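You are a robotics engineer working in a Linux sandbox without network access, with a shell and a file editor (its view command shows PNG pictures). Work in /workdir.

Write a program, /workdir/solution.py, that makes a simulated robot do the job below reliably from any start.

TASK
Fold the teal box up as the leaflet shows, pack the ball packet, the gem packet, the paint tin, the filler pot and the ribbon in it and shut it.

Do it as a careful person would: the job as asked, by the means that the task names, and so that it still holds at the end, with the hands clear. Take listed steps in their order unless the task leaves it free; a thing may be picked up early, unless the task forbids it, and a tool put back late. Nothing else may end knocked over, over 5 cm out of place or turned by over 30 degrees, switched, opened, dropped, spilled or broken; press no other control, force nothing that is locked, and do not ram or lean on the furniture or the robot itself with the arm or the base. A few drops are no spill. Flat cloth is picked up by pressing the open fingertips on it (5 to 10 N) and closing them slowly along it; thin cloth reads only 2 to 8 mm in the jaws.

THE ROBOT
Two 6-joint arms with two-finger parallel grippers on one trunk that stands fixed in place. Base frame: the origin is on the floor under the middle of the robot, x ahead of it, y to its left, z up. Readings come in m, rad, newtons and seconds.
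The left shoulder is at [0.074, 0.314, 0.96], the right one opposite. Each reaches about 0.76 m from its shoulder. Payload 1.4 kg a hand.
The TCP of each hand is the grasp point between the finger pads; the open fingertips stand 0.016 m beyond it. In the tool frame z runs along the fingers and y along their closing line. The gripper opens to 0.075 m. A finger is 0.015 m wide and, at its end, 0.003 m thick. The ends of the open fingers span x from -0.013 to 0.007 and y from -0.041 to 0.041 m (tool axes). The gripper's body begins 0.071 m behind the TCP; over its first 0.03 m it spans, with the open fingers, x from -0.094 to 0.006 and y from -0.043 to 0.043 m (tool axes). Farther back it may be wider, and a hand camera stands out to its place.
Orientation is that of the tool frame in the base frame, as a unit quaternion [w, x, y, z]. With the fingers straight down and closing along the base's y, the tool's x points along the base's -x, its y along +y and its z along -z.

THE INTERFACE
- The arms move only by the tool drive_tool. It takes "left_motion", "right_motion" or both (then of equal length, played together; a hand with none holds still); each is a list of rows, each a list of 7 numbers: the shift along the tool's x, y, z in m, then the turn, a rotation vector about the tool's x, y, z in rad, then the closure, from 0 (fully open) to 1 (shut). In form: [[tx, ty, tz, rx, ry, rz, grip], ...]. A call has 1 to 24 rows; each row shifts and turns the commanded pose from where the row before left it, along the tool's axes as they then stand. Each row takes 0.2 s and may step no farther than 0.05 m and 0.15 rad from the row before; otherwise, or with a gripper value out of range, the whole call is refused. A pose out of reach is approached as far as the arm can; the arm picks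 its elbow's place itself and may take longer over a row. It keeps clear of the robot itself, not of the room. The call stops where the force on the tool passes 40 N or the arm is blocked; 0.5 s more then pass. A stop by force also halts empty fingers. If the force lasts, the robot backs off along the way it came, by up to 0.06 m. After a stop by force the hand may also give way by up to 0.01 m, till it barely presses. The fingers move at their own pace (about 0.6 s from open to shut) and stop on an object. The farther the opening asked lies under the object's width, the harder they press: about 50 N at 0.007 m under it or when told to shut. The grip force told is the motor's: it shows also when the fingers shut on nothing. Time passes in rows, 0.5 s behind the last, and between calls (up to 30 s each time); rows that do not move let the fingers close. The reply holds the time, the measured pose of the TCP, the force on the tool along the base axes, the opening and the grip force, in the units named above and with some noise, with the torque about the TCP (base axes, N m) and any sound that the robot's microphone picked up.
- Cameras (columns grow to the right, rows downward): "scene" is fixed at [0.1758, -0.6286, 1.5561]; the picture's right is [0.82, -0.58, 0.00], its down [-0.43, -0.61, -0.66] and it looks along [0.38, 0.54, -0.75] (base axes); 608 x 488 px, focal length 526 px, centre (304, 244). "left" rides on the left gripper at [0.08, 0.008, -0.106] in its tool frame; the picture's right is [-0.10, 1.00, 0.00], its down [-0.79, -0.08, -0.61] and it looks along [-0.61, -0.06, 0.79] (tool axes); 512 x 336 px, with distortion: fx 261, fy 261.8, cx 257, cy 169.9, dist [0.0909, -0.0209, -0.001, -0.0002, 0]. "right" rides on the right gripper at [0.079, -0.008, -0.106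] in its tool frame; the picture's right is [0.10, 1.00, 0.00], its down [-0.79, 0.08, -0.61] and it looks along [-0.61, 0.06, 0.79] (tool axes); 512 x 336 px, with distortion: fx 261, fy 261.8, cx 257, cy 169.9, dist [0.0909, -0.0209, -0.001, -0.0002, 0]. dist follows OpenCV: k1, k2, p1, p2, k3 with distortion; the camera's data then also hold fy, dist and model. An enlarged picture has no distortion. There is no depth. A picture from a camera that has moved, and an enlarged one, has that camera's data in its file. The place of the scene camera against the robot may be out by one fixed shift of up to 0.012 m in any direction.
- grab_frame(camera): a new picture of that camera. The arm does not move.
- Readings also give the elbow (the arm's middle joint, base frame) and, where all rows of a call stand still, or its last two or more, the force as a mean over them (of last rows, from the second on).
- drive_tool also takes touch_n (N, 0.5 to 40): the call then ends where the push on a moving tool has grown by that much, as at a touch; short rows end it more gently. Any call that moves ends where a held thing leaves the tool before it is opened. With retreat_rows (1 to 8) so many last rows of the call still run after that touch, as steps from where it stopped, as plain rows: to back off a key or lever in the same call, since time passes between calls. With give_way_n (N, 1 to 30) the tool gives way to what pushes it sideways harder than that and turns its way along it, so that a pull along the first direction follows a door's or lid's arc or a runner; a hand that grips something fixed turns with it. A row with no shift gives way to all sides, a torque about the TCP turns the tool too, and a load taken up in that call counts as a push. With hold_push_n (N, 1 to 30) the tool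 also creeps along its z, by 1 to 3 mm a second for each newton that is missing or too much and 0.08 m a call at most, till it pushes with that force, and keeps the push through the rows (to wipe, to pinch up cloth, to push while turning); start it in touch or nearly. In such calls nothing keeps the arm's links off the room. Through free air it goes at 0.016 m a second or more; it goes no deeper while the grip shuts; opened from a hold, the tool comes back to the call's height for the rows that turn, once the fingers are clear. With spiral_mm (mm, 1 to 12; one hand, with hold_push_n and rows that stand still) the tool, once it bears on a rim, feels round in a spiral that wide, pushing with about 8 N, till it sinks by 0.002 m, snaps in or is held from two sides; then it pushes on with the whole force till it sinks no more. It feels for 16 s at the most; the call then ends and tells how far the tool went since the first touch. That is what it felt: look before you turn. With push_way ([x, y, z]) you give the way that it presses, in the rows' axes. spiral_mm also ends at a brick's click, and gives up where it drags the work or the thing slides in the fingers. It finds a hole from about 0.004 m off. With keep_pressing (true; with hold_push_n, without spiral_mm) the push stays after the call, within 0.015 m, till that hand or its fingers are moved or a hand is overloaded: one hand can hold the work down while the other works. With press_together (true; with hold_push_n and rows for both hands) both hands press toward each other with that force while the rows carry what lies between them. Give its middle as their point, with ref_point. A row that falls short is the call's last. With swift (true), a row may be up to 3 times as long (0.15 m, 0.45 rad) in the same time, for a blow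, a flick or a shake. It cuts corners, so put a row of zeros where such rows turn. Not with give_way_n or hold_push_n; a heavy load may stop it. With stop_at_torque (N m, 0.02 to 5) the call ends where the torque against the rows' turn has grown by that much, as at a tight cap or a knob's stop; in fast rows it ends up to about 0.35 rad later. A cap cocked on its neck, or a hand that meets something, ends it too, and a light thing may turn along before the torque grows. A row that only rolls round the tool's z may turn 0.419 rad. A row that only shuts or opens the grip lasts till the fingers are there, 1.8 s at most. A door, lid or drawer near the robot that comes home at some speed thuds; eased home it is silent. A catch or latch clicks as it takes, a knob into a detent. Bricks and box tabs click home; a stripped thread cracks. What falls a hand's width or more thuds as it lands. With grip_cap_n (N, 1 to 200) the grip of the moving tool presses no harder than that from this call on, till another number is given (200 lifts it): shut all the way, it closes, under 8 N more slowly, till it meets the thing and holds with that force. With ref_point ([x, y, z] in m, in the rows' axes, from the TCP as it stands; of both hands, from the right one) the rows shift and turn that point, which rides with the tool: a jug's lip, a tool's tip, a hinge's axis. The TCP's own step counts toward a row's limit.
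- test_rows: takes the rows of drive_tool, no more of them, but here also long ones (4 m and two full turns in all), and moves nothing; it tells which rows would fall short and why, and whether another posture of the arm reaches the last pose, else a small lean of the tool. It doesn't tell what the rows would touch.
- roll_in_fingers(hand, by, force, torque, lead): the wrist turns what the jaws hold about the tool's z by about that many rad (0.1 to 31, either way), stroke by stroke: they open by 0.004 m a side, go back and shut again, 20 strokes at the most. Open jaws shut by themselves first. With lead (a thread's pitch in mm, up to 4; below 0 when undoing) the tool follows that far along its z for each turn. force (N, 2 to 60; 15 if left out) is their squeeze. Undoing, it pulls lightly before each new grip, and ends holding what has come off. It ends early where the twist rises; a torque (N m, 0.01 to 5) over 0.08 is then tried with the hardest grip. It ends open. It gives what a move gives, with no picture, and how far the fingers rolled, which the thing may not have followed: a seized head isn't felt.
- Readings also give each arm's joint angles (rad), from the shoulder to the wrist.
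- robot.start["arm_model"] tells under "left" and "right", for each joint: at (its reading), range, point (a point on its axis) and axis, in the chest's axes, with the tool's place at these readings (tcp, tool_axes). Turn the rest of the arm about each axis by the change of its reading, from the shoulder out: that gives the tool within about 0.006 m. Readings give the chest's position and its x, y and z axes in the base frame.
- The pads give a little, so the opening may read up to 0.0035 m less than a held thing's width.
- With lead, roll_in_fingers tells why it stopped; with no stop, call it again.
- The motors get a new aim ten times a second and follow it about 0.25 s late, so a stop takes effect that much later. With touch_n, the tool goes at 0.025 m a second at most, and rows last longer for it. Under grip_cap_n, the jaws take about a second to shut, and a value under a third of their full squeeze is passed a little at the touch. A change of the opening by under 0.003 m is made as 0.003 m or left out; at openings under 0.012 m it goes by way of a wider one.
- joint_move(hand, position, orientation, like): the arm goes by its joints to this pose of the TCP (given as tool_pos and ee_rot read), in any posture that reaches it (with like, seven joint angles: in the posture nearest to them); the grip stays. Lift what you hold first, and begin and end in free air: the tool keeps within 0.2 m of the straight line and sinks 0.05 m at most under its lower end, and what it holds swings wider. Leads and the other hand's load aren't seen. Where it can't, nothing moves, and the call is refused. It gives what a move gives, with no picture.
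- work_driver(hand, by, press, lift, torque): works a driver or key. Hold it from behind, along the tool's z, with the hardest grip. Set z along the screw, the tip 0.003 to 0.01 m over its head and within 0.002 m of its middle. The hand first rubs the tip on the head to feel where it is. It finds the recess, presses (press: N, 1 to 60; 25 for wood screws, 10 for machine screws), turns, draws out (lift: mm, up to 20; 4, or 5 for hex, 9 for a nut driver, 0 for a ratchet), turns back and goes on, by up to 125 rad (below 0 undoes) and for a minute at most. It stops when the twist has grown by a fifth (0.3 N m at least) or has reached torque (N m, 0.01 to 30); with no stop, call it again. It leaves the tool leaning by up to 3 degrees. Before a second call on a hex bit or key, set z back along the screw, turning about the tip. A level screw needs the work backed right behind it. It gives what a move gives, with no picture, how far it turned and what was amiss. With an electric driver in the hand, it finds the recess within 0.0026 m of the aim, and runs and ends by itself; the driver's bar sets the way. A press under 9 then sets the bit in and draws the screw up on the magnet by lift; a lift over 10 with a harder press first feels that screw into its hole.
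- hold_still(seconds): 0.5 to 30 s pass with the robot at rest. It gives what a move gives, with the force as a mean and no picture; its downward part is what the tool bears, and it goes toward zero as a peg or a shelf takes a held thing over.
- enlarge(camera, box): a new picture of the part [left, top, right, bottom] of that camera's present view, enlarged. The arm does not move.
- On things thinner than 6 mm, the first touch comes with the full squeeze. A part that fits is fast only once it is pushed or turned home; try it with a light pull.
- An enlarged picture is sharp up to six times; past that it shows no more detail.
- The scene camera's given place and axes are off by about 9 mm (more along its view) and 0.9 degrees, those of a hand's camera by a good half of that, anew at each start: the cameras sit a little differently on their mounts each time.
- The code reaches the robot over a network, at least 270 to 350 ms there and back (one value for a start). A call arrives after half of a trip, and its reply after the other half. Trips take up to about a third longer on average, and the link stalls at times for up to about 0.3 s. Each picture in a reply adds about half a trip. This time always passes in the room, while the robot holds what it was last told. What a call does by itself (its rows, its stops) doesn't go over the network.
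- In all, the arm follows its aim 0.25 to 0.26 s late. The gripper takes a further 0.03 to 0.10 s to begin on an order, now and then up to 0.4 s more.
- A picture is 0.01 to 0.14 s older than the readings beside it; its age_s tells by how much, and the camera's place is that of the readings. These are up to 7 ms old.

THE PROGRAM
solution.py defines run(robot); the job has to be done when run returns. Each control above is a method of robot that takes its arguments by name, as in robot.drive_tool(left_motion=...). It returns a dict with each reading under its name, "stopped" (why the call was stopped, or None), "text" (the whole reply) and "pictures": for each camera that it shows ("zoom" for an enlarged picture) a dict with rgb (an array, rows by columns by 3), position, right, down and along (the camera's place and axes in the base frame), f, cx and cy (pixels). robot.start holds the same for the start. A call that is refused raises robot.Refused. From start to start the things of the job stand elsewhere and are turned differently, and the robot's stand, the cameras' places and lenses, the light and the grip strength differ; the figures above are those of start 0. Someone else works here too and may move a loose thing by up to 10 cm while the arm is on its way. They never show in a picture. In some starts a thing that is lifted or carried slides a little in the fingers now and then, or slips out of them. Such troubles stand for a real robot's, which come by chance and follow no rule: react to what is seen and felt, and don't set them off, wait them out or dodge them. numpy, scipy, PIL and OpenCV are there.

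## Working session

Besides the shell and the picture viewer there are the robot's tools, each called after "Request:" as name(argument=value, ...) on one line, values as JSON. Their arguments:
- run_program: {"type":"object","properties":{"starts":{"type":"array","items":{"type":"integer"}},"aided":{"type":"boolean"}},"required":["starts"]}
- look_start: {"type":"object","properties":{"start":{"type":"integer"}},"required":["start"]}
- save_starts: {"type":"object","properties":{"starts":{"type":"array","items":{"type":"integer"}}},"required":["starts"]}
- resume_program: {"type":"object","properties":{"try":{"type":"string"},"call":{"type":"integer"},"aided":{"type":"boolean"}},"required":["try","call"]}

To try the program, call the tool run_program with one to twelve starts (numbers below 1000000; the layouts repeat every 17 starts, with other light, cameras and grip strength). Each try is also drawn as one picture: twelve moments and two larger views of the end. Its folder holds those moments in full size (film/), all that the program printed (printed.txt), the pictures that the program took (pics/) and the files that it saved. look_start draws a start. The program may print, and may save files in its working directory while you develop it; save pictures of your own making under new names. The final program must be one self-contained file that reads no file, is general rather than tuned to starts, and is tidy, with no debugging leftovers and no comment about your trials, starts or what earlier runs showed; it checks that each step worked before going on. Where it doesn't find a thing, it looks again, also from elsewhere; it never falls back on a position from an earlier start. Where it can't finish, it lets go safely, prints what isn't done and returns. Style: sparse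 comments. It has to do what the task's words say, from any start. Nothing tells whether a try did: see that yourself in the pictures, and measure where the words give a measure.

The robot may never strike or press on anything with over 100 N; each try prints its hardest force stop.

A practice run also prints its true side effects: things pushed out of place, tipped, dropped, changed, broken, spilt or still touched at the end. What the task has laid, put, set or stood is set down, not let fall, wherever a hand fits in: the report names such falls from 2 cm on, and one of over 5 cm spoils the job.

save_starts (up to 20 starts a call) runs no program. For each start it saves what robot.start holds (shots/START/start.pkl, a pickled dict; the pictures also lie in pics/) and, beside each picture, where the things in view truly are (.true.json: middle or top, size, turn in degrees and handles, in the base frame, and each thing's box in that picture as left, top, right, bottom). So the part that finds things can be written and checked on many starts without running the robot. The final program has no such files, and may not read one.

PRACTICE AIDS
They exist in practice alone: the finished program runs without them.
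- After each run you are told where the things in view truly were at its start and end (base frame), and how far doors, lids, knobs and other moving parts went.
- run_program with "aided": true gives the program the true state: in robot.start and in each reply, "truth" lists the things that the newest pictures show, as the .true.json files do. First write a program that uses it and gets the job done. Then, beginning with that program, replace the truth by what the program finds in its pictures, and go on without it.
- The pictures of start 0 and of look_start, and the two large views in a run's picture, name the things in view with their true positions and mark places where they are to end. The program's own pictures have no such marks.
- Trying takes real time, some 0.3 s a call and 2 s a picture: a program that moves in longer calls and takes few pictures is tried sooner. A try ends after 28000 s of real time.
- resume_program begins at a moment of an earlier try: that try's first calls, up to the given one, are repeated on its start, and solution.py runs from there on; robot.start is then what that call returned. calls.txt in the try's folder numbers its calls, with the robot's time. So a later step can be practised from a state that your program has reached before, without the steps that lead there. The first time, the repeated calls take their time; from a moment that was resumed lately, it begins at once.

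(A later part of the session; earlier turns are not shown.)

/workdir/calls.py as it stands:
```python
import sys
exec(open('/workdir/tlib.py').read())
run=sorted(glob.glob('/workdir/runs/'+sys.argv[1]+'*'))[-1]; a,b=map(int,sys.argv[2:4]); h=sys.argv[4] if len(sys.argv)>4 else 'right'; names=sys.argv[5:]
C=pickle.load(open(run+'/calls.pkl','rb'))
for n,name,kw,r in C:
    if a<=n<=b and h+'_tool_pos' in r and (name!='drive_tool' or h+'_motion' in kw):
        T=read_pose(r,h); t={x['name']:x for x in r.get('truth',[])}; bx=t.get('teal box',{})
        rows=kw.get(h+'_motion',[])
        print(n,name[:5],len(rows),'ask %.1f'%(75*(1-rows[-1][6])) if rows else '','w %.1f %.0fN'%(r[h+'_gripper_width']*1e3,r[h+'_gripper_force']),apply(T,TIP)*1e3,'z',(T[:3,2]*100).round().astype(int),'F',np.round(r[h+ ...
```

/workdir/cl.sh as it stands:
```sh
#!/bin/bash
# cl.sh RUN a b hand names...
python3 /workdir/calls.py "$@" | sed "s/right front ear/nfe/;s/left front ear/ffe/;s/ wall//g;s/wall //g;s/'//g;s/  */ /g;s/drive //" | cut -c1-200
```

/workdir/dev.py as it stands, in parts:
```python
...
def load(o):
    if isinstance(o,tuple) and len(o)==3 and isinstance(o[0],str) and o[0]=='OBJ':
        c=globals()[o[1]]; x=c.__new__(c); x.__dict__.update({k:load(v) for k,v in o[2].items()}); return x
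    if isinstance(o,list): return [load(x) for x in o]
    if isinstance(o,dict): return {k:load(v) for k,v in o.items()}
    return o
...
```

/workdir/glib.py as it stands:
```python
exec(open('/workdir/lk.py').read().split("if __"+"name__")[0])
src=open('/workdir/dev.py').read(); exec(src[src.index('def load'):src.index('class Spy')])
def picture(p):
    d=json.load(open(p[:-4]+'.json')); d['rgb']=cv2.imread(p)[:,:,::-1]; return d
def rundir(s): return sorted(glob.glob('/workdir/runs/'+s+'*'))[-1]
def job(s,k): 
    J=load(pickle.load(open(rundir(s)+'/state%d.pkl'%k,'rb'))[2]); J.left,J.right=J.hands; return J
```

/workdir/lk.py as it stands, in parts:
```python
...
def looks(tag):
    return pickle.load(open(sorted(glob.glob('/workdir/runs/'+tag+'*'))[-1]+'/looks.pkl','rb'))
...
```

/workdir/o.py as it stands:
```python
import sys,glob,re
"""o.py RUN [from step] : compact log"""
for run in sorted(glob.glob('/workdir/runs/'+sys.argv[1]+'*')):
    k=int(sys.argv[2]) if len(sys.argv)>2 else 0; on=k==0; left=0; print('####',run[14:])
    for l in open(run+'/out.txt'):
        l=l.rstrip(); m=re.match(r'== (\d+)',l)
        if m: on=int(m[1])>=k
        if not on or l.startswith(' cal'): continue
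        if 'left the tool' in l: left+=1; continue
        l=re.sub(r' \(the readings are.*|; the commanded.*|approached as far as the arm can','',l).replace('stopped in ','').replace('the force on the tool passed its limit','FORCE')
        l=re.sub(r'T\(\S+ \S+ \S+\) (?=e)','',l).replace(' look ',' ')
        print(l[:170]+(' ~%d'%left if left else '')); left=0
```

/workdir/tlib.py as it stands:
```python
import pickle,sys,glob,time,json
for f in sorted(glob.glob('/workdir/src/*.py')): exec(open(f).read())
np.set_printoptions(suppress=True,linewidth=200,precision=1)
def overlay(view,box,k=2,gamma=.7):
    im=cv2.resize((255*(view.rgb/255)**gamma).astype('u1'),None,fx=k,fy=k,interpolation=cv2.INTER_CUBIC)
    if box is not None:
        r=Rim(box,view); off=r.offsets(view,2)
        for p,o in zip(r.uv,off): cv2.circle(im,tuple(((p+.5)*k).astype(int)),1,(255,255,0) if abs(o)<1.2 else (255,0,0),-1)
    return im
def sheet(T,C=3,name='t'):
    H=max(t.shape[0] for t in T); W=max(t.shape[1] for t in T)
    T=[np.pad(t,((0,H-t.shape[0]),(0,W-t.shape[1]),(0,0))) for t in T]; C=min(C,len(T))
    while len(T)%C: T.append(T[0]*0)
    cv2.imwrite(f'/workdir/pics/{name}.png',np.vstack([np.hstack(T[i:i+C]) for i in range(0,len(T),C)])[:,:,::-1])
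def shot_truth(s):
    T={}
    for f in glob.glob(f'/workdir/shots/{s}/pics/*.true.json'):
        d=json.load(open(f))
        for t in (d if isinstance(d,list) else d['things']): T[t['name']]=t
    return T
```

```bash
cd /workdir; cat lk.py; python3 - <<'EOF'
exec(open('/workdir/glib.py').read())
L=pickle.load(open(rundir('070_start11')+'/looks.pkl','rb'))
for l in L:
    if 140<l['n']<175: print(l['n'],l['cam'],l['fit'][2],'%.2f'%l['fit'][3],l['fit'][4])
EOF
./cl.sh 070_start11 140 160 left | cut -c1-120
```

```text
"""lk.py run n1,n2,.. [k] [cols] : overlays of logged looks (refit with current code if env R=1)"""
import sys,os
exec(open('/workdir/tlib.py').read())
def looks(tag):
    return pickle.load(open(sorted(glob.glob('/workdir/runs/'+tag+'*'))[-1]+'/looks.pkl','rb'))
def mkview(l):
    p=dict(l['pic']); p['rgb']=cv2.imdecode(p['rgb'],1); v=View(p); v.pose=l['pose']; return v
if __name__=='__main__':
    L=looks(sys.argv[1]); ns=list(map(int,sys.argv[2].split(','))); k=float(sys.argv[3]) if len(sys.argv)>3 else 1.5; T=[]
    for l in L:
        if l['n'] in ns:
            v=mkview(l); b=Box(*l['fit'][:2])
            if os.environ.get('R'):
                f=find_box(Box(*l['box']),v,l['unsure'],*l['a'],**l['kw']); b=f.box; print(l['n'],f.count,round(f.share,2),f.good,{c:(round(b.fold[c]),f.shows(c)) for c in l['unsure'] or ()})
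            im=overlay(v,None if os.environ.get('N') else b,k); cv2.putText(im,str(l['n']),(20,30),0,.8,(255,255,255),2); T.append(im)
    sheet(T,int(sys.argv[4]) if len(sys.argv)>4 else 2)
146 left 205 0.90 True
148 left 215 0.91 True
150 left 189 0.73 True
152 left 86 0.83 True
154 left 112 0.84 True
157 left 202 0.84 True
164 left 211 0.91 True
166 left 216 0.91 True
168 left 177 0.67 True
170 left 88 0.85 True
172 left 109 0.84 True
143 joint 0 w 75.1 0N [290.4 483.3 955.9] z [ -2 0 -100] F [0 0 1] [0.362, -0.242, 0.742] {left back ear: -6.8, right si
144 24 ask 75.0 w 75.1 0N [435.9 84.4 932.3] z [ 13 -26 -96] F [-4 3 -2] [0.362, -0.242, 0.742] {ffe: -6.6}
145 5 ask 75.0 w 75.1 0N [402.7 -3.9 928.2] z [ 10 -33 -94] F [-2 3 -1] [0.362, -0.242, 0.742] {ffe: -6.6}
147 20 ask 75.0 w 75.1 0N [338.6 -79.3 899.3] z [ 7 -11 -99] F [-2 2 -1] [0.362, -0.242, 0.742] {ffe: -6.6, right side: 
149 17 ask 75.0 w 75.1 0N [457.7 -40.2 867.8] z [ -3 -30 -95] F [ 7 -6 1] [0.362, -0.242, 0.742] {ffe: -6.6, left side: 
151 24 ask 75.0 w 75.1 0N [ 430.2 -118.2 854.9] z [ 23 -44 -87] F [ 2 -2 0] [0.362, -0.242, 0.742] {ffe: -6.6, left side
153 14 ask 75.0 w 75.1 0N [ 330.5 -139.2 869.7] z [ -3 -20 -98] F [-3 4 -1] [0.362, -0.242, 0.742] {right side: 76.5, ff
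155 24 ask 75.0 w 75.1 0N [413. 10. 863.8] z [-12 -42 -90] F [-6 3 -2] [0.362, -0.242, 0.742] {ffe: -6.6}
156 9 ask 75.0 w 75.1 0N [446.4 41.6 867.6] z [-12 -51 -85] F [ 2 -1 1] [0.362, -0.242, 0.742] {ffe: -6.6}
158 24 ask 75.0 w 75.1 0N [316.7 466. 955. ] z [ 0 -5 -100] F [2 1 0] [0.362, -0.242, 0.742] {left back ear: -6.8, right
159 2 ask 75.0 w 75.1 0N [300.6 475.3 959.4] z [ -2 -4 -100] F [1 0 0] [0.362, -0.242, 0.742] {left back ear: -6.8, righ
```

```bash
cd /workdir; for s in 14 0 2; do python3 o.py 070_start$s 4 | grep -v UNSHOWN | cut -c1-150 | sed '/== 7/q' | head -34; done; for s in 4 7 9; do python3 o.py 070_start$s 4 | grep -v UNSHOWN | cut -c1-150 | sed '/== 7/q' | head -20; done
```

```text
#### 070_start14
== 4 the front wall #238 t=543
 #287 r n243 0.89 e(-7 2 0.4 z1.6) front 37/39 top 10/7
== 5 the wall's top #287 t=634
 #303 r n91 0.91 e(-8 1 0.3 z0.6) front 32/33 top 61/58
== 6 the inner wall #303 t=671
  #325 down 7 0.7943151558899926 T(0.397 -0.120 -1 tilt1) front 78 top 91 inner 11 near 89 nfe 95 nbe 88 far 89 ffe 99
  #326 down 14 0.7946415394397 T(0.397 -0.120 -1 tilt1) front 78 top 91 inner 12 near 89 nfe 95 nbe 88 far 89 ffe 98
  #327 down 21 0.7925748488947266 T(0.397 -0.120 -1 tilt1) front 77 top 91 inner 13 near 89 nfe 94 nbe 88 far 90 ffe 97
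  #328 down 28 0.7937303076743807 T(0.397 -0.120 -1 tilt1) front 77 top 91 inner 14 near 90 nfe 93 nbe 88 far 90 ffe 96
  ! #339 row 8 (left hand): the arm was blocked
Trouble with the inner wall: row 8 (left hand): the arm was blocked
 #352 r n238 0.80 e(-7 1 0.2 z1.3) front 62/51 top 80/58 inner 99/2 nfe 89/76 ffe 90/84
Trouble with the inner wall: the box can't be made out
Trouble with the inner wall: the box can't be made out
Trouble with the inner wall: the box can't be made out
GAVE UP
== end #465 t=1014 T(0.395 -0.123 -2) near 75 nbe 88 fbe 87
#### 070_start0
== 4 the front wall #245 t=578
 #283 r n244 0.95 e(-1 -7 -1.0 z1.5) front 40/42 top 10/7
== 5 the wall's top #283 t=664
 #298 r n108 0.96 e(-1 -6 -0.2 z0.0) front 32/32 top 60/58
== 6 the inner wall #298 t=701
  #332 dragged 14 28 T(0.404 -0.051 -2) top 97 near 91 nfe 77 nbe 88 ffe 77 fbe 87 ~3
  #333 dragged 18 36 T(0.404 -0.051 -2) top 97 near 91 nfe 77 nbe 88 ffe 77 fbe 87
  #339 dragged 14 28 T(0.406 -0.056 -2) top 95 near 90 nfe 77 nbe 88 ffe 77 fbe 87
  #340 dragged 18 36 T(0.406 -0.056 -2) top 95 near 90 nfe 77 nbe 88 ffe 77 fbe 87
  #346 dragged 14 28 T(0.407 -0.059 -2) top 94 near 90 nfe 77 nbe 88 ffe 77 fbe 87
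  #347 dragged 18 36 T(0.407 -0.059 -2) top 94 near 90 nfe 77 nbe 88 ffe 77 fbe 87
  #354 lock_tabs T(0.407 -0.060 -3) front 20 top 61 near 90 nfe 83 nbe 88 ffe 77 fbe 87
 #369 r n89 0.49 BAD e(-1 -7 -0.8 z-0.8) front 54/16 top 80/60 inner 99/1 nfe 89/77 far 89/81 ffe 90/77
 #383 r n192 0.66 e(3 -7 -0.9 z0.9) front 16/16 top 79/60 inner 98/1 nfe 89/77 far 89/81 ffe 89/77
 #391 r n84 0.72 e(4 1 -0.6 z1.2) top 55/60 inner 15/1 nfe 89/77 ffe 89/77
  #421 dragged 14 28 T(0.404 -0.029 1) top 154 inner 25 near 89 nfe 113 nbe 88 far 82 ffe 112
  #422 dragged 18 36 T(0.404 -0.029 1) front 3 top 154 inner 25 near 89 nfe 113 nbe 88 far 82 ffe 112
  ! #424 left hand out of reach, : row 1 (row 1: the arm can't take that pose from this posture; short by 0.0 m and 0.052 rad)
  #428 dragged 14 28 T(0.404 -0.028 1) top 154 inner 26 near 89 nfe 111 nbe 88 far 81 ffe 85
  #429 dragged 18 36 T(0.403 -0.028 1) top 154 inner 26 near 89 nfe 111 nbe 88 far 81 ffe 84
  #435 dragged 14 28 T(0.403 -0.028 1) top 154 inner 26 near 89 nfe 111 nbe 88 far 78 ffe 77
  #436 dragged 18 36 T(0.403 -0.028 1) top 154 inner 26 near 89 nfe 111 nbe 88 far 78 ffe 77
  #443 lock_tabs T(0.403 -0.028 1) front 6 top 154 inner 25 near 89 nfe 115 nbe 88 ffe 78 fbe 87
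 #453 r n56 0.57 BAD e(3 -0 -0.5 z0.0) front 92/6 inner 99/25 nfe 89/114 far 89/76 ffe 90/78
 #456 r n101 0.54 BAD e(5 -8 -0.6 z1.2) front 72/6 top 80/154 inner 99/25 near 80/83 nfe 90/114 far 89/76 ffe 89/78
 #467 s n234 0.83 e(-0 -7 -0.6 z-1.8) front 78/6 top 80/154 inner 99/25 nfe 90/114 far 89/76 ffe 89/78
 #476 r n73 0.55 BAD e(9 6 -1.0 z1.1) front 92/6 inner 99/25 near 77/83 nfe 89/114 far 85/76 ffe 90/78
 #479 r n56 0.54 BAD e(4 -1 -0.6 z0.0) front 93/6 inner 99/25 nfe 89/114 far 89/76 ffe 90/78
 #482 r n103 0.55 BAD e(6 -8 -0.7 z1.4) front 73/6 inner 99/25 near 80/83 nfe 89/114 far 89/76 ffe 90/78
 #483 s n238 0.84 e(-0 -7 -0.6 z-1.5) front 78/6 inner 99/25 nfe 89/114 far 89/76 ffe 89/78
Trouble with the inner wall: the box can't be made out
 #494 r n72 0.55 BAD e(9 6 -1.1 z1.2) front 92/6 inner 99/25 near 77/83 nfe 89/114 far 85/76 ffe 90/78
 #501 r n55 0.54 BAD e(4 -1 -0.6 z-0.1) front 93/6 inner 99/25 nfe 90/114 far 89/76 ffe 90/78
#### 070_start2
== 4 the front wall #302 t=672
 #341 r n231 0.92 e(-18 -4 -0.4 z1.6) front 47/49 top 12/8
== 5 the wall's top #341 t=758
 #357 r n17 0.13 BAD e(-5 -56 -0.8 z-0.0) front 74/80 top 11/7 near 75/60 nfe 77/93 far 80/68 ffe 77/94
 #360 r n108 0.34 BAD e(-11 -8 -1.8 z0.7) front 56/70 top 28/7 near 75/60 nfe 77/93 far 78/68 ffe 77/94
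 #363 r n166 0.60 BAD e(-13 -4 -1.0 z2.0) front 72/70 top 3/7 near 75/60 nfe 77/93 far 76/68 ffe 78/94
 #366 r n94 0.52 BAD e(-9 -5 -1.0 z0.8) front 14/70 top 40/7 near 75/60 nfe 76/93 ffe 77/94
 #369 r n47 0.48 BAD e(-27 -10 -0.5 z0.3) front 11/70 top 68/7 near 74/60 nfe 77/93 far 80/68 ffe 77/94
 #372 r n73 0.47 BAD e(-27 -5 -0.0 z0.5) front 71/70 top -1/7 nfe 77/93 far 80/68 ffe 77/94
 #376 r n76 0.54 BAD e(-27 -8 0.3 z0.7) front 12/70 top 8/7 near 74/60 nfe 76/93 far 80/68 ffe 78/94
 #379 r n53 0.44 BAD e(-29 -9 -0.1 z-0.2) front 26/70 top 28/7 near 75/60 nfe 77/93 far 81/68 ffe 78/94
 #382 r n71 0.51 BAD e(-8 -6 -0.7 z-0.4) front 52/70 top 27/7 near 75/60 nfe 77/93 far 80/68 ffe 78/94
 #385 r n96 0.33 BAD e(-9 -10 -1.4 z-0.3) front 24/70 top 72/7 near 76/60 nfe 77/93 far 78/68 ffe 78/94
 #388 r n242 0.71 e(-16 -9 0.0 z-1.0) front 64/70 top 16/7 near 75/60 nfe 76/93 far 80/68 ffe 78/94
 #391 r n42 0.51 BAD e(-7 3 -1.5 z1.2) front 65/70 top 15/7 near 75/60 nfe 76/93 far 81/68 ffe 78/94
 #395 r n57 0.33 BAD e(-11 -7 2.4 z0.5) front 66/70 top 16/7 near 75/60 nfe 76/93 far 79/68 ffe 78/94
 #398 r n94 0.53 BAD e(-18 -6 -0.7 z1.4) front 63/70 top 15/7 near 75/60 nfe 76/93 far 80/68
 #401 r n166 0.59 BAD e(-18 -6 -0.4 z1.2) front 64/70 top 14/7 near 75/60 nfe 76/93 far 80/68 ffe 78/94
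 #407 r n42 0.49 BAD e(-9 7 -1.4 z1.2) top 17/7 near 75/60 nfe 76/93 far 77/68 ffe 78/94
 #411 r n99 0.58 BAD e(-15 -7 0.1 z2.7) front 65/70 top 16/7 near 75/60 nfe 76/93 nbe 91/88 far 72/68 ffe 78/94
 #416 r n36 0.45 BAD e(-13 4 -3.7 z0.9) front 64/70 top 15/7 near 75/60 nfe 76/93 far 72/68 ffe 78/94
  ! #430 right hand out of reach, : row 1 (row 1: the arm can't take that pose from this posture; short by 0.0 m and 0.052 rad)
 #432 r n28 0.51 BAD e(-14 -15 -0.1 z0.2) front 65/69 top 16/7 nfe 76/93 ffe 78/93
 #455 r n173 0.82 e(-18 -5 -0.5 z0.2) front 52/54 top 54/49 nfe 77/93 ffe 78/93
== 6 the inner wall #455 t=1062
  #477 down 7 0.7851838138615941 T(0.404 -0.070 1) front 91 top 74 inner 27 near 89 nfe 102 nbe 88 far 92 ffe 117 fbe 87
  #478 down 14 0.7850074474204318 T(0.404 -0.070 1) front 91 top 73 inner 30 near 89 nfe 102 nbe 88 far 92 ffe 116 fbe 87
  #479 down 21 0.7838804607301939 T(0.404 -0.070 1) front 91 top 71 inner 32 near 89 nfe 101 nbe 88 far 92 ffe 115 fbe 87
  #480 down 28 0.7850010835109558 T(0.404 -0.070 1) front 91 top 69 inner 36 near 89 nfe 100 nbe 88 far 92 ffe 114 fbe 87
  #492 dragged 14 28 T(0.404 -0.073 0) front 90 top 70 inner 110 near 89 nfe 90 nbe 88 far 88 ffe 90 fbe 87 ~1
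  #493 dragged 18 36 T(0.404 -0.073 0) front 90 top 70 inner 110 near 89 nfe 90 nbe 88 far 88 ffe 90 fbe 87
  ! #495 left hand out of reach, : row 1 (row 1: the arm can't take that pose from this posture; short by 0.0 m and 0.105 rad)
Trouble with the inner wall: the arm can't take that pose from this posture
#### 070_start4
== 4 the front wall #254 t=557
 #293 r n232 0.92 e(1 -0 -0.5 z0.4) front 47/48 top 11/8 far 86/80
== 5 the wall's top #293 t=639
 #308 r n105 0.95 e(3 0 -0.4 z0.5) front 31/33 top 64/59 far 83/78
== 6 the inner wall #308 t=674
  #329 down 7 0.7453681161437253 T(0.380 -0.052 0) front 89 top 93 inner 59 near 89 nfe 90 nbe 88 far 90 ffe 90 fbe 87
  #343 dragged 14 28 T(0.384 -0.052 0) front 90 top 78 inner 103 near 88 nfe 90 nbe 88 far 89 ffe 90 fbe 87 ~3
  #344 dragged 18 36 T(0.384 -0.052 0) front 90 top 78 inner 103 near 88 nfe 90 nbe 88 far 89 ffe 90 fbe 87
  ! #346 heard: click, click
  #352 lock_tabs T(0.384 -0.053 0) front 90 top 81 inner 98 near 89 nfe 90 nbe 88 far 89 ffe 90 fbe 87
== 7 the back wall #360 t=771
#### 070_start7
== 4 the front wall #237 t=532
 #291 r n229 0.91 e(-1 -11 -0.9 z2.0) front 39/41 top 8/7
== 5 the wall's top #291 t=640
 #306 r n104 0.88 e(-2 -11 -1.4 z0.5) front 33/32 top 60/59
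== 6 the inner wall #306 t=674
  #327 down 7 0.7944213225802379 T(0.386 -0.021 0) front 90 top 82 inner 6 near 89 nfe 90 nbe 87 far 87 ffe 111
  #328 down 14 0.7921870865568047 T(0.386 -0.021 0) front 88 top 86 inner 6 near 89 nfe 90 nbe 87 far 88 ffe 107
  #329 down 21 0.7889134384874241 T(0.386 -0.021 0) front 82 top 92 inner 8 near 89 nfe 89 nbe 87 far 89 ffe 97
  ! #330 row 2 (left hand): FORCE at 41 N
Trouble with the inner wall: row 2 (left hand): FORCE at 41 N
 #346 r n236 0.79 e(3 -13 -0.6 z-1.0) front 46/49 top 80/60 inner 99/1 nfe 89/77 ffe 89/84
 #350 r n126 0.96 e(6 -13 -0.9 z0.4) inner 7/1 nfe 89/77 far 90/86
  #367 down 7 0.7952593457346991 T(0.388 -0.017 0) front 90 top 82 inner 6 near 89 nfe 90 nbe 87 far 88 ffe 98
  #368 down 14 0.7940606557241551 T(0.388 -0.017 0) front 84 top 90 inner 6 near 89 nfe 89 nbe 87 far 89 ffe 89
  #369 down 21 0.7893152932448337 T(0.388 -0.017 0) front 82 top 92 inner 8 near 89 nfe 89 nbe 87 far 89 ffe 89
  ! #370 row 2 (left hand): FORCE at 42 N
Trouble with the inner wall: row 2 (left hand): FORCE at 42 N
 #386 r n233 0.79 e(3 -13 -0.7 z-0.8) front 47/51 top 80/60 inner 99/1 nfe 87/77 ffe 89/84
 #389 r n125 0.96 e(6 -13 -1.0 z0.2) inner 6/1 nfe 87/77 far 89/86
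#### 070_start9
== 4 the front wall #242 t=545
 #281 r n255 0.91 e(-1 -10 -1.3 z0.4) front 44/46 top 11/8 nbe 91/88
== 5 the wall's top #281 t=631
 #309 r n123 0.93 e(-0 -8 -0.8 z0.4) front 37/36 top 61/60 nbe 91/88
== 6 the inner wall #309 t=689
  #330 down 7 0.7952496090076604 T(0.387 -0.022 1 tilt1) front 90 top 82 inner 5 near 89 nfe 90 nbe 88 far 87 ffe 108
  #331 down 14 0.7949356772225904 T(0.387 -0.022 1 tilt1) front 88 top 86 inner 5 near 89 nfe 90 nbe 88 far 88 ffe 105
  #332 down 21 0.7896161804134999 T(0.387 -0.022 1 tilt1) front 82 top 92 inner 8 near 89 nfe 89 nbe 88 far 89 ffe 95
  ! #333 row 2 (left hand): FORCE at 44 N
Trouble with the inner wall: row 2 (left hand): FORCE at 44 N
 #346 r n241 0.83 e(4 -12 -1.1 z-1.1) front 46/50 top 80/63 inner 99/1 nfe 89/80 ffe 90/84
 #349 r n155 0.95 e(4 -11 -0.9 z-0.4) inner 9/1 nfe 89/80
  #366 down 7 0.7944542435064045 T(0.387 -0.020 1) front 90 top 83 inner 5 near 89 nfe 90 nbe 88 far 88 ffe 98
  #367 down 14 0.7945220190598666 T(0.387 -0.020 1) front 90 top 84 inner 5 near 89 nfe 90 nbe 88 far 88 ffe 97
  #368 down 21 0.7896847141093871 T(0.387 -0.020 1) front 83 top 92 inner 6 near 89 nfe 89 nbe 88 far 89 ffe 89
  ! #369 row 2 (left hand): the arm was blocked
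Trouble with the inner wall: row 2 (left hand): the arm was blocked
 #382 r n237 0.82 e(3 -9 -1.3 z0.3) front 52/51 top 80/63 inner 99/1 nfe 89/81 ffe 90/84
 #385 r n158 0.98 e(5 -9 -1.2 z-0.7) inner 9/1 nfe 89/81
```

```bash
cd /workdir; N='"front wall" "wall top" "inner wall" "left front ear"'; eval ./cl.sh 070_start7 318 330 left $N | cut -c1-150; echo; eval ./cl.sh 070_start4 320 331 left $N| cut -c1-150; echo; eval ./cl.sh 070_start14 316 327 left $N| cut -c1-150; echo;  eval ./cl.sh 070_start0 308 324 left $N| cut -c1-150
```

```text
318 22 ask 40.0 w 40.0 0N [376.7 160.6 858.7] z [ 3 -66 -75] F [-1 1 1] [0.387, -0.02, 0.742] {inner: 1.4, top: 59.3, front: 32.5, ffe: 76.8}
319 2 ask 40.0 w 40.0 0N [375.1 141.2 812.4] z [ 3 -67 -74] F [-1 1 2] [0.387, -0.02, 0.742] {inner: 1.4, top: 59.3, front: 32.5, ffe: 76.8}
320 1 ask 40.0 w 40.0 0N [372.2 140.1 805.5] z [ 2 -67 -74] F [ 2 1 -1] [0.387, -0.02, 0.742] {inner: 1.4, top: 59.3, front: 32.5, ffe: 76.8}
321 7 ask 50.0 w 49.8 0N [372.2 91.4 812. ] z [ 1 -60 -80] F [ 3 1 -3] [0.387, -0.02, 0.742] {inner: 1.5, top: 67.0, front: 55.4, ffe: 79.4}
322 6 ask 56.0 w 56.0 0N [374.2 52.4 808.5] z [ 1 -45 -89] F [-2 3 1] [0.387, -0.02, 0.742] {inner: 3.6, top: 79.5, front: 72.8, ffe: 92.8}
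323 3 ask 56.0 w 56.0 0N [373.8 44.2 805.3] z [ 1 -41 -91] F [-5 5 8] [0.386, -0.021, 0.742] {inner: 3.8, top: 78.8, front: 78.6, ffe: 101.2}
324 2 ask 56.0 w 56.0 0N [374.1 40.8 802.7] z [ 0 -35 -94] F [-5 4 14] [0.386, -0.021, 0.742] {inner: 3.9, top: 78.7, front: 81.9, ffe: 106.2}
325 2 ask 50.0 w 49.8 0N [373.6 39.3 799.9] z [ 0 -32 -95] F [ 0 4 23] [0.386, -0.021, 0.742] {inner: 3.7, top: 76.7, front: 86.4, ffe: 110.3}
326 1 ask 44.0 w 43.4 0N [373.6 38.1 797.3] z [ 0 -25 -97] F [-3 3 23] [0.386, -0.021, 0.742] {inner: 4.8, top: 76.3, front: 90.5, ffe: 113.4}
327 1 ask 38.0 w 38.6 0N [373.2 39.9 794.2] z [ 0 -14 -99] F [-3 3 24] [0.386, -0.021, 0.742] {top: 82.2, inner: 5.6, front: 90.4, ffe: 111.3}
328 2 ask 38.0 w 38.4 0N [371.6 43.2 790.3] z [ 0 -12 -99] F [-1 3 30] [0.386, -0.021, 0.742] {top: 85.9, inner: 5.6, front: 87.9, ffe: 107.1}
329 2 ask 38.0 w 38.4 0N [369.3 50.2 785.4] z [ -1 -9 -100] F [ 1 1 35] [0.386, -0.021, 0.742] {top: 91.8, inner: 8.3, front: 81.5, ffe: 96.6}
330 2 ask 38.0 w 38.4 0N [371.7 49. 795.6] z [ 0 -10 -99] F [0 1 3] [0.386, -0.021, 0.742] {top: 92.9, inner: 7.5, front: 80.3, ffe: 89.3}

320 23 ask 40.0 w 39.5 0N [373.6 127.3 856.8] z [ 3 -66 -75] F [4 0 1] [0.381, -0.054, 0.741] {inner: 1.4, top: 59.3, front: 47.8, ffe: 76.9}
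321 2 ask 40.0 w 39.5 0N [372.8 106.5 808.5] z [ 3 -67 -74] F [ 4 0 -1] [0.381, -0.054, 0.741] {inner: 1.4, top: 59.3, front: 47.8, ffe: 76.9}
322 1 ask 40.0 w 39.5 0N [368.7 107.6 802.2] z [ 1 -67 -75] F [-2 0 0] [0.381, -0.054, 0.741] {top: 59.3, inner: 1.4, front: 47.9, ffe: 76.9}
323 7 ask 50.0 w 50.4 0N [368.1 60.9 813.2] z [ 0 -60 -80] F [ 2 0 -2] [0.381, -0.054, 0.741] {inner: 1.4, top: 64.7, front: 53.0, ffe: 78.8}
324 6 ask 56.0 w 56.4 0N [369.2 21.2 808.6] z [ 0 -45 -89] F [-3 2 1] [0.381, -0.054, 0.741] {inner: 2.7, top: 76.8, front: 73.1, ffe: 89.1}
325 3 ask 56.0 w 56.7 1N [369.3 8.6 799.9] z [ 0 -41 -91] F [-2 2 2] [0.381, -0.054, 0.741] {inner: 4.5, top: 78.1, front: 82.8, ffe: 104.9}
326 2 ask 56.0 w 56.7 1N [369.3 6.4 782.1] z [ 0 -35 -94] F [ 0 -1 4] [0.381, -0.054, 0.741] {inner: 10.5, top: 90.8, front: 85.9, ffe: 104.7}
327 2 ask 50.0 w 50.7 7N [368.9 7.1 780. ] z [ -1 -32 -95] F [ 1 1 10] [0.381, -0.054, 0.741] {inner: 15.8, top: 89.0, front: 86.5, ffe: 103.5}
328 1 ask 44.0 w 44.2 3N [368.8 9.2 777.1] z [ -2 -24 -97] F [-2 2 11] [0.381, -0.054, 0.741] {top: 74.5, inner: 40.7, front: 87.4, ffe: 101.8}
329 1 ask 38.0 w 38.2 1N [364. 18.2 744.4] z [ -2 -9 -100] F [-1 0 0] [0.38, -0.052, 0.742] {inner: 59.4, front: 88.6, top: 93.1, ffe: 89.5}
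330 2 ask 40.0 w 38.5 2N [366.9 18.6 755.4] z [ -1 -2 -100] F [-3 3 -2] [0.385, -0.045, 0.746] 2 {inner: 52.3, front: 88.3, top: 93.2, ffe: 89.5}
331 1 ask 40.0 w 38.5 2N [368.3 18.6 757.6] z [ -1 -1 -100] F [-3 3 -2] [0.386, -0.044, 0.748] 3 {inner: 52.1, front: 88.3, top: 93.3, ffe: 89.5}

316 2 ask 40.0 w 39.9 0N [387.2 63.4 858.3] z [ 3 -66 -75] F [1 0 1] [0.396, -0.117, 0.743] 1 {inner: 1.5, top: 58.1, front: 32.8, ffe: 77.3}
317 2 ask 40.0 w 39.9 0N [387.4 41.3 811.5] z [ 3 -67 -74] F [ 4 0 -1] [0.396, -0.117, 0.743] 1 {inner: 1.5, top: 58.1, front: 32.8, ffe: 77.3}
318 1 ask 40.0 w 39.9 0N [384. 41.9 807.7] z [ 2 -67 -74] F [-1 1 0] [0.396, -0.117, 0.743] 1 {inner: 1.5, top: 58.1, front: 32.8, ffe: 77.3}
319 7 ask 50.0 w 50.0 0N [381.5 -4.2 820.4] z [ 2 -60 -80] F [-3 2 -1] [0.396, -0.117, 0.743] 1 {inner: 1.5, top: 65.7, front: 51.8, ffe: 78.9}
320 6 ask 56.0 w 56.0 0N [382.8 -43.4 813.3] z [ 2 -45 -89] F [-6 6 2] [0.396, -0.117, 0.743] 1 {inner: 4.1, top: 80.9, front: 68.9, ffe: 87.5}
321 3 ask 56.0 w 56.0 0N [382.8 -54. 808.2] z [ 1 -41 -91] F [-6 6 5] [0.397, -0.12, 0.743] 1 {inner: 4.7, top: 80.8, front: 75.4, ffe: 97.4}
322 2 ask 56.0 w 56.0 0N [382.9 -56.8 805.5] z [ 1 -36 -93] F [ 0 3 11] [0.397, -0.12, 0.743] 1 {inner: 5.7, top: 80.9, front: 77.6, ffe: 101.2}
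323 2 ask 50.0 w 50.0 0N [382.7 -53.7 800.8] z [ 0 -30 -95] F [-4 7 17] [0.397, -0.12, 0.743] 1 {inner: 6.3, top: 85.3, front: 76.7, ffe: 100.1}
324 1 ask 44.0 w 44.1 0N [382.7 -48.2 795.4] z [ 0 -21 -98] F [-4 7 18] [0.397, -0.12, 0.743] 1 {inner: 10.1, top: 92.3, front: 72.4, ffe: 94.5}
325 1 ask 38.0 w 38.8 4N [382.6 -51.2 794.3] z [ 0 -13 -99] F [-3 4 18] [0.397, -0.12, 0.743] 1 {inner: 10.8, top: 91.3, front: 78.2, ffe: 98.6}
326 2 ask 38.0 w 38.8 3N [382.5 -50.8 792.6] z [ 0 -12 -99] F [ 2 1 26] [0.397, -0.12, 0.743] 1 {inner: 11.8, top: 91.0, front: 77.9, ffe: 98.3}
327 2 ask 38.0 w 38.8 4N [380.2 -48.8 788.5] z [ 0 -11 -99] F [ 2 1 30] [0.397, -0.12, 0.743] 1 {inner: 13.3, top: 90.6, front: 77.3, ffe: 97.4}

310 22 ask 40.0 w 39.8 0N [392.2 155.3 855.5] z [ 6 -65 -76] F [0 0 1] [0.404, -0.026, 0.742] {inner: 1.4, top: 58.1, front: 31.1, ffe: 77.0}
311 2 ask 40.0 w 39.8 0N [393.6 134. 805.3] z [ 6 -66 -75] F [0 0 3] [0.404, -0.026, 0.742] {inner: 1.4, top: 58.1, front: 31.1, ffe: 77.0}
312 1 ask 40.0 w 39.8 0N [391.5 132.4 803.5] z [ 5 -66 -75] F [2 1 0] [0.404, -0.026, 0.742] {inner: 1.4, top: 58.1, front: 31.1, ffe: 77.0}
313 7 ask 50.0 w 49.7 0N [388.4 82.9 813.6] z [ 4 -59 -81] F [1 1 2] [0.404, -0.026, 0.742] {inner: 1.6, top: 66.1, front: 54.9, ffe: 79.5}
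314 6 ask 56.0 w 55.9 0N [390.9 43.5 813.1] z [ 5 -45 -89] F [-4 3 1] [0.404, -0.026, 0.742] {inner: 1.8, top: 69.8, front: 63.3, ffe: 82.3}
315 3 ask 56.0 w 55.9 0N [390.7 38.6 808.6] z [ 5 -38 -92] F [-5 6 7] [0.404, -0.026, 0.742] {inner: 1.2, top: 84.3, front: 64.0, ffe: 82.9}
316 2 ask 56.0 w 56.2 2N [391. 54.7 788.5] z [ 5 -25 -97] F [-4 10 8] [0.404, -0.026, 0.742] {inner: 1.2, top: 104.8, front: 37.8, ffe: 77.5}
317 2 ask 50.0 w 50.7 3N [390.4 73.5 754.5] z [ 5 -13 -99] F [0 8 5] [0.404, -0.026, 0.742] {inner: 1.7, front: -0.0, top: 99.3, ffe: 77.3}
318 1 ask 44.0 w 44.2 3N [388.3 77.1 749.7] z [ 4 -5 -100] F [-1 8 4] [0.403, -0.027, 0.742] {inner: 1.6, front: -0.0, top: 88.9, ffe: 77.2}
319 2 ask 40.0 w 41.1 4N [388.3 73.1 760.5] z [ 3 10 -99] F [4 5 1] [0.403, -0.028, 0.741] {inner: 1.6, front: 15.2, top: 90.3, ffe: 77.3}
320 1 ask 40.0 w 41.3 5N [388.7 67.7 763. ] z [ 3 9 -100] F [6 8 1] [0.403, -0.029, 0.741] {inner: 1.6, front: 18.8, top: 100.5, ffe: 77.3}
321 1 ask 40.0 w 41.1 5N [388.7 67.6 763.3] z [ 4 10 -99] F [ 1 10 2] [0.403, -0.029, 0.741] {inner: 1.6, front: 19.3, top: 100.7, ffe: 77.3}
322 2 ask 33.0 w 34.1 5N [389.2 69.8 763.4] z [ 4 11 -99] F [3 6 3] [0.403, -0.03, 0.741] {inner: 1.6, top: 105.0, front: 19.3, ffe: 77.2}
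323 2 ask 26.0 w 27.0 5N [389.2 72.3 763.8] z [ 5 11 -99] F [3 7 3] [0.403, -0.031, 0.741] {inner: 1.6, top: 107.1, front: 19.2, ffe: 77.2}
324 2 ask 20.0 w 20.8 5N [389.5 75.7 763.6] z [ 5 12 -99] F [4 6 3] [0.403, -0.032, 0.741] {inner: -0.2, top: 104.6, front: 18.4, ffe: 77.2}
```

```bash
cd /workdir; N='"front wall" "wall top" "inner wall"'; eval ./cl.sh 070_start2 341 357 right $N | cut -c1-150; echo; eval ./cl.sh 070_start4 293 308 right $N| cut -c1-150; echo; eval ./cl.sh 070_start2 486 500 left $N| cut -c1-150; python3 o.py 070_start2 6 | grep -v UNSHOWN | cut -c1-150 | sed '/== 7/q' | tail -n +10
```

```text
342 24 ask 75.0 w 74.9 0N [381.6 -15.6 855.2] z [ 37 -43 -82] F [0 1 2] [0.419, -0.188, 0.742] {inner: 1.3, top: 7.8, front: 49.2}
343 1 ask 75.0 w 74.9 0N [380.4 -16.2 842.1] z [ 37 -43 -82] F [-2 -5 1] [0.419, -0.188, 0.742] {inner: 1.3, top: 7.8, front: 49.2}
345 3 ask 25.2 w 25.5 0N [411.8 -53.1 782.1] z [ 38 -43 -82] F [-1 -1 1] [0.419, -0.188, 0.742] {top: 7.8, inner: 1.3, front: 49.2}
346 1 ask 25.2 w 25.5 0N [410.7 -55.9 780. ] z [ 37 -44 -82] F [ 3 4 -2] [0.419, -0.188, 0.742] {top: 7.8, inner: 1.3, front: 49.2}
347 1 ask 25.2 w 25.5 0N [411.2 -56.7 780. ] z [ 37 -44 -82] F [-2 -1 0] [0.419, -0.188, 0.742] {top: 7.8, inner: 1.3, front: 49.2}
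348 1 ask 8.0 w 9.1 0N [411.5 -57.3 780.7] z [ 37 -44 -82] F [-3 -2 1] [0.419, -0.188, 0.742] {top: 7.8, inner: 1.3, front: 49.2}
349 1 ask 8.0 w 9.1 0N [412. -56.8 780.9] z [ 37 -44 -82] F [-3 -1 1] [0.419, -0.188, 0.742] {top: 7.8, inner: 1.3, front: 49.2}
350 1 ask 0.0 w 2.4 58N [412.1 -59.9 784. ] z [ 38 -45 -81] F [-2 0 1] [0.419, -0.187, 0.742] {top: 5.7, inner: -0.6, front: 54.1}
351 5 ask 0.0 w 2.4 58N [410.4 -54. 779.1] z [ 37 -47 -80] F [-4 -3 11] [0.419, -0.187, 0.742] {top: 7.0, inner: -1.0, front: 50.8}
352 17 ask 0.0 w 3.8 58N [436.3 -54. 793.8] z [ 43 63 -65] F [ 0 -4 17] [0.445, -0.131, 0.741] {top: 22.2, inner: -0.4, front: 112.4}
353 hold_ 0 w 2.8 58N [436.9 -55.8 790.9] z [ 44 62 -65] F [ 0 -4 13] [0.446, -0.126, 0.741] {top: 13.1, inner: -1.6, front: 120.9}
354 11 ask 0.0 w 2.4 58N [435.1 -28.3 798.6] z [ 44 17 -88] F [-2 0 4] [0.443, -0.118, 0.741] {top: 2.5, inner: -1.8, front: 97.1}
355 1 ask 40.0 w 40.3 0N [424.8 -40.7 789. ] z [ 41 12 -90] F [-1 0 1] [0.441, -0.125, 0.742] {top: 7.1, front: 85.4, inner: -0.1}
356 3 ask 40.0 w 40.3 0N [387.8 -55.3 853.5] z [ 37 7 -92] F [ 0 -2 -2] [0.428, -0.143, 0.742] {inner: 0.2, top: 7.3, front: 80.0}

294 19 ask 75.0 w 74.9 0N [367.3 -48.1 846.1] z [ 30 -48 -83] F [0 1 2] [0.393, -0.206, 0.742] {inner: 1.3, top: 8.0, front: 47.9}
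296 3 ask 26.7 w 27.0 0N [392.7 -83.6 784.9] z [ 30 -47 -83] F [3 4 0] [0.393, -0.206, 0.742] {top: 8.0, inner: 1.3, front: 47.9}
297 1 ask 26.7 w 27.0 0N [392. -86.3 780.7] z [ 30 -49 -82] F [-2 -2 0] [0.393, -0.206, 0.742] {top: 8.0, inner: 1.3, front: 47.9}
298 1 ask 26.7 w 27.0 0N [392.7 -84.4 779.8] z [ 30 -49 -82] F [-2 -2 1] [0.393, -0.206, 0.742] {top: 8.0, inner: 1.3, front: 47.9}
299 1 ask 8.0 w 8.1 0N [392.9 -85.1 779.6] z [ 30 -48 -82] F [1 2 1] [0.393, -0.206, 0.742] {top: 8.0, inner: 1.3, front: 47.2}
300 1 ask 8.0 w 8.1 0N [391.8 -87.1 779.7] z [ 30 -49 -82] F [0 0 0] [0.393, -0.206, 0.742] {top: 8.0, inner: 1.3, front: 47.2}
301 1 ask 0.0 w 2.6 58N [391.9 -88.1 782.3] z [ 30 -50 -81] F [1 1 1] [0.393, -0.205, 0.741] {top: 9.3, inner: -1.6, front: 51.4}
302 5 ask 0.0 w 2.6 58N [391. -82.4 778.4] z [ 30 -51 -81] F [-2 -2 9] [0.393, -0.204, 0.742] {top: 11.5, inner: -1.6, front: 47.7}
303 17 ask 0.0 w 2.1 58N [393.2 -75.2 762.4] z [ 35 59 -73] F [1 0 6] [0.396, -0.207, 0.742] {inner: 3.9, top: 105.6, front: 20.4}
304 hold_ 0 w 2.1 58N [393.3 -75.4 762.3] z [ 35 59 -73] F [0 1 5] [0.396, -0.208, 0.742] {inner: 4.1, top: 105.6, front: 20.4}
305 11 ask 0.0 w 2.1 58N [395.7 -78.2 775. ] z [ 33 5 -94] F [-5 -2 1] [0.395, -0.209, 0.742] {inner: 1.6, top: 59.7, front: 32.8}
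306 1 ask 40.0 w 40.0 0N [395.5 -78. 774.6] z [ 33 4 -94] F [ 0 -1 0] [0.395, -0.209, 0.742] {inner: 1.5, top: 59.3, front: 33.0}
307 3 ask 40.0 w 40.0 0N [366.2 -81.3 850.1] z [ 32 3 -95] F [-1 -1 -1] [0.395, -0.209, 0.742] {inner: 1.5, top: 59.3, front: 33.0}

486 2 ask 20.0 w 20.3 1N [391.4 -15.8 758.9] z [ 9 -6 -99] F [1 1 0] [0.404, -0.072, 0.742] {inner: 87.9, front: 89.6, top: 77.8}
487 1 ask 20.0 w 20.3 2N [391.1 -15.7 755.5] z [ 10 -5 -99] F [-5 6 4] [0.404, -0.072, 0.742] {inner: 87.2, front: 89.4, top: 79.6}
488 2 ask 14.0 w 14.3 0N [391.7 -13.4 754. ] z [ 10 -5 -99] F [0 1 2] [0.404, -0.073, 0.741] {inner: 104.0, front: 89.5, top: 70.5}
489 2 ask 9.0 w 9.1 6N [391. -10.7 751.3] z [ 10 -4 -99] F [-1 2 0] [0.404, -0.073, 0.742] {front: 90.3, inner: 109.7, top: 70.3}
490 2 ask 5.0 w 8.8 38N [391.6 -10. 751.6] z [ 10 -5 -99] F [1 0 2] [0.404, -0.073, 0.741] {front: 90.2, inner: 109.8, top: 70.3}
491 hold_ 0 w 8.8 38N [391.6 -10. 751.6] z [ 10 -5 -99] F [0 0 1] [0.404, -0.073, 0.741] {front: 90.2, inner: 109.8, top: 70.3}
492 10 ask 0.0 w 8.8 38N [387.7 -9.1 744.3] z [ 9 -4 -100] F [ 3 -2 22] [0.404, -0.073, 0.742] {front: 90.2, inner: 109.7, top: 70.4}
493 5 ask 0.0 w 8.8 38N [389.1 -9.9 745.4] z [ 9 -4 -99] F [ 1 -1 21] [0.404, -0.073, 0.742] {front: 90.2, inner: 109.6, top: 70.5}
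494 7 ask 0.0 w 8.8 38N [391.1 -9.7 748.8] z [ 10 -4 -99] F [ 2 -3 12] [0.404, -0.073, 0.742] {front: 90.2, inner: 109.5, top: 70.6}
495 1 ask 16.0 w 15.7 0N [391.1 -10.5 751.2] z [ 10 -5 -99] F [-2 2 1] [0.404, -0.073, 0.741] {front: 89.8, inner: 108.8, top: 69.6}
496 joint 0 w 15.7 0N [391.3 -10.8 751.7] z [ 10 -5 -99] F [1 1 0] [0.404, -0.073, 0.741] {front: 89.8, inner: 108.7, top: 69.6}
497 1 ask 35.7 w 35.7 0N [391.4 -10.7 751.5] z [ 10 -5 -99] F [1 0 1] [0.404, -0.073, 0.741] {front: 89.8, inner: 108.7, top: 69.6}
498 24 ask 75.0 w 74.5 0N [416.3 348.7 922.9] z [ 10 3 -99] F [3 0 1] [0.404, -0.073, 0.742] {inner: 63.3, front: 71.7, top: 52.0}
499 12 ask 75.0 w 74.5 0N [300.8 491.4 958.3] z [ 8 6 -100] F [2 0 0] [0.404, -0.073, 0.742] {inner: 63.2, front: 71.6, top: 52.0}
500 joint 0 w 74.5 0N [300.9 491.5 958.2] z [ 8 6 -99] F [1 0 1] [0.404, -0.073, 0.742] {inner: 63.2, front: 71.6, top: 52.0}
Trouble with the inner wall: the arm can't take that pose from this posture
 #508 r n184 0.61 e(-15 -4 -0.9 z0.9) front 70/70 top 80/50 inner 99/61 near 75/86
 #511 r n126 0.67 e(-10 2 -1.9 z-0.8) top 55/50 inner 58/61 near 75/86
  ! #538 heard: click, click ~2
  #538 dragged 14 28 T(0.406 -0.079 1) front 90 top 80 inner 100 near 89 nfe 90 nbe 88 far 89 ffe 90
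  #541 lock_tabs T(0.406 -0.079 1) front 90 top 80 inner 99 near 89 nfe 90 nbe 88 far 89 ffe 90
== 7 the back wall #549 t=1254
```

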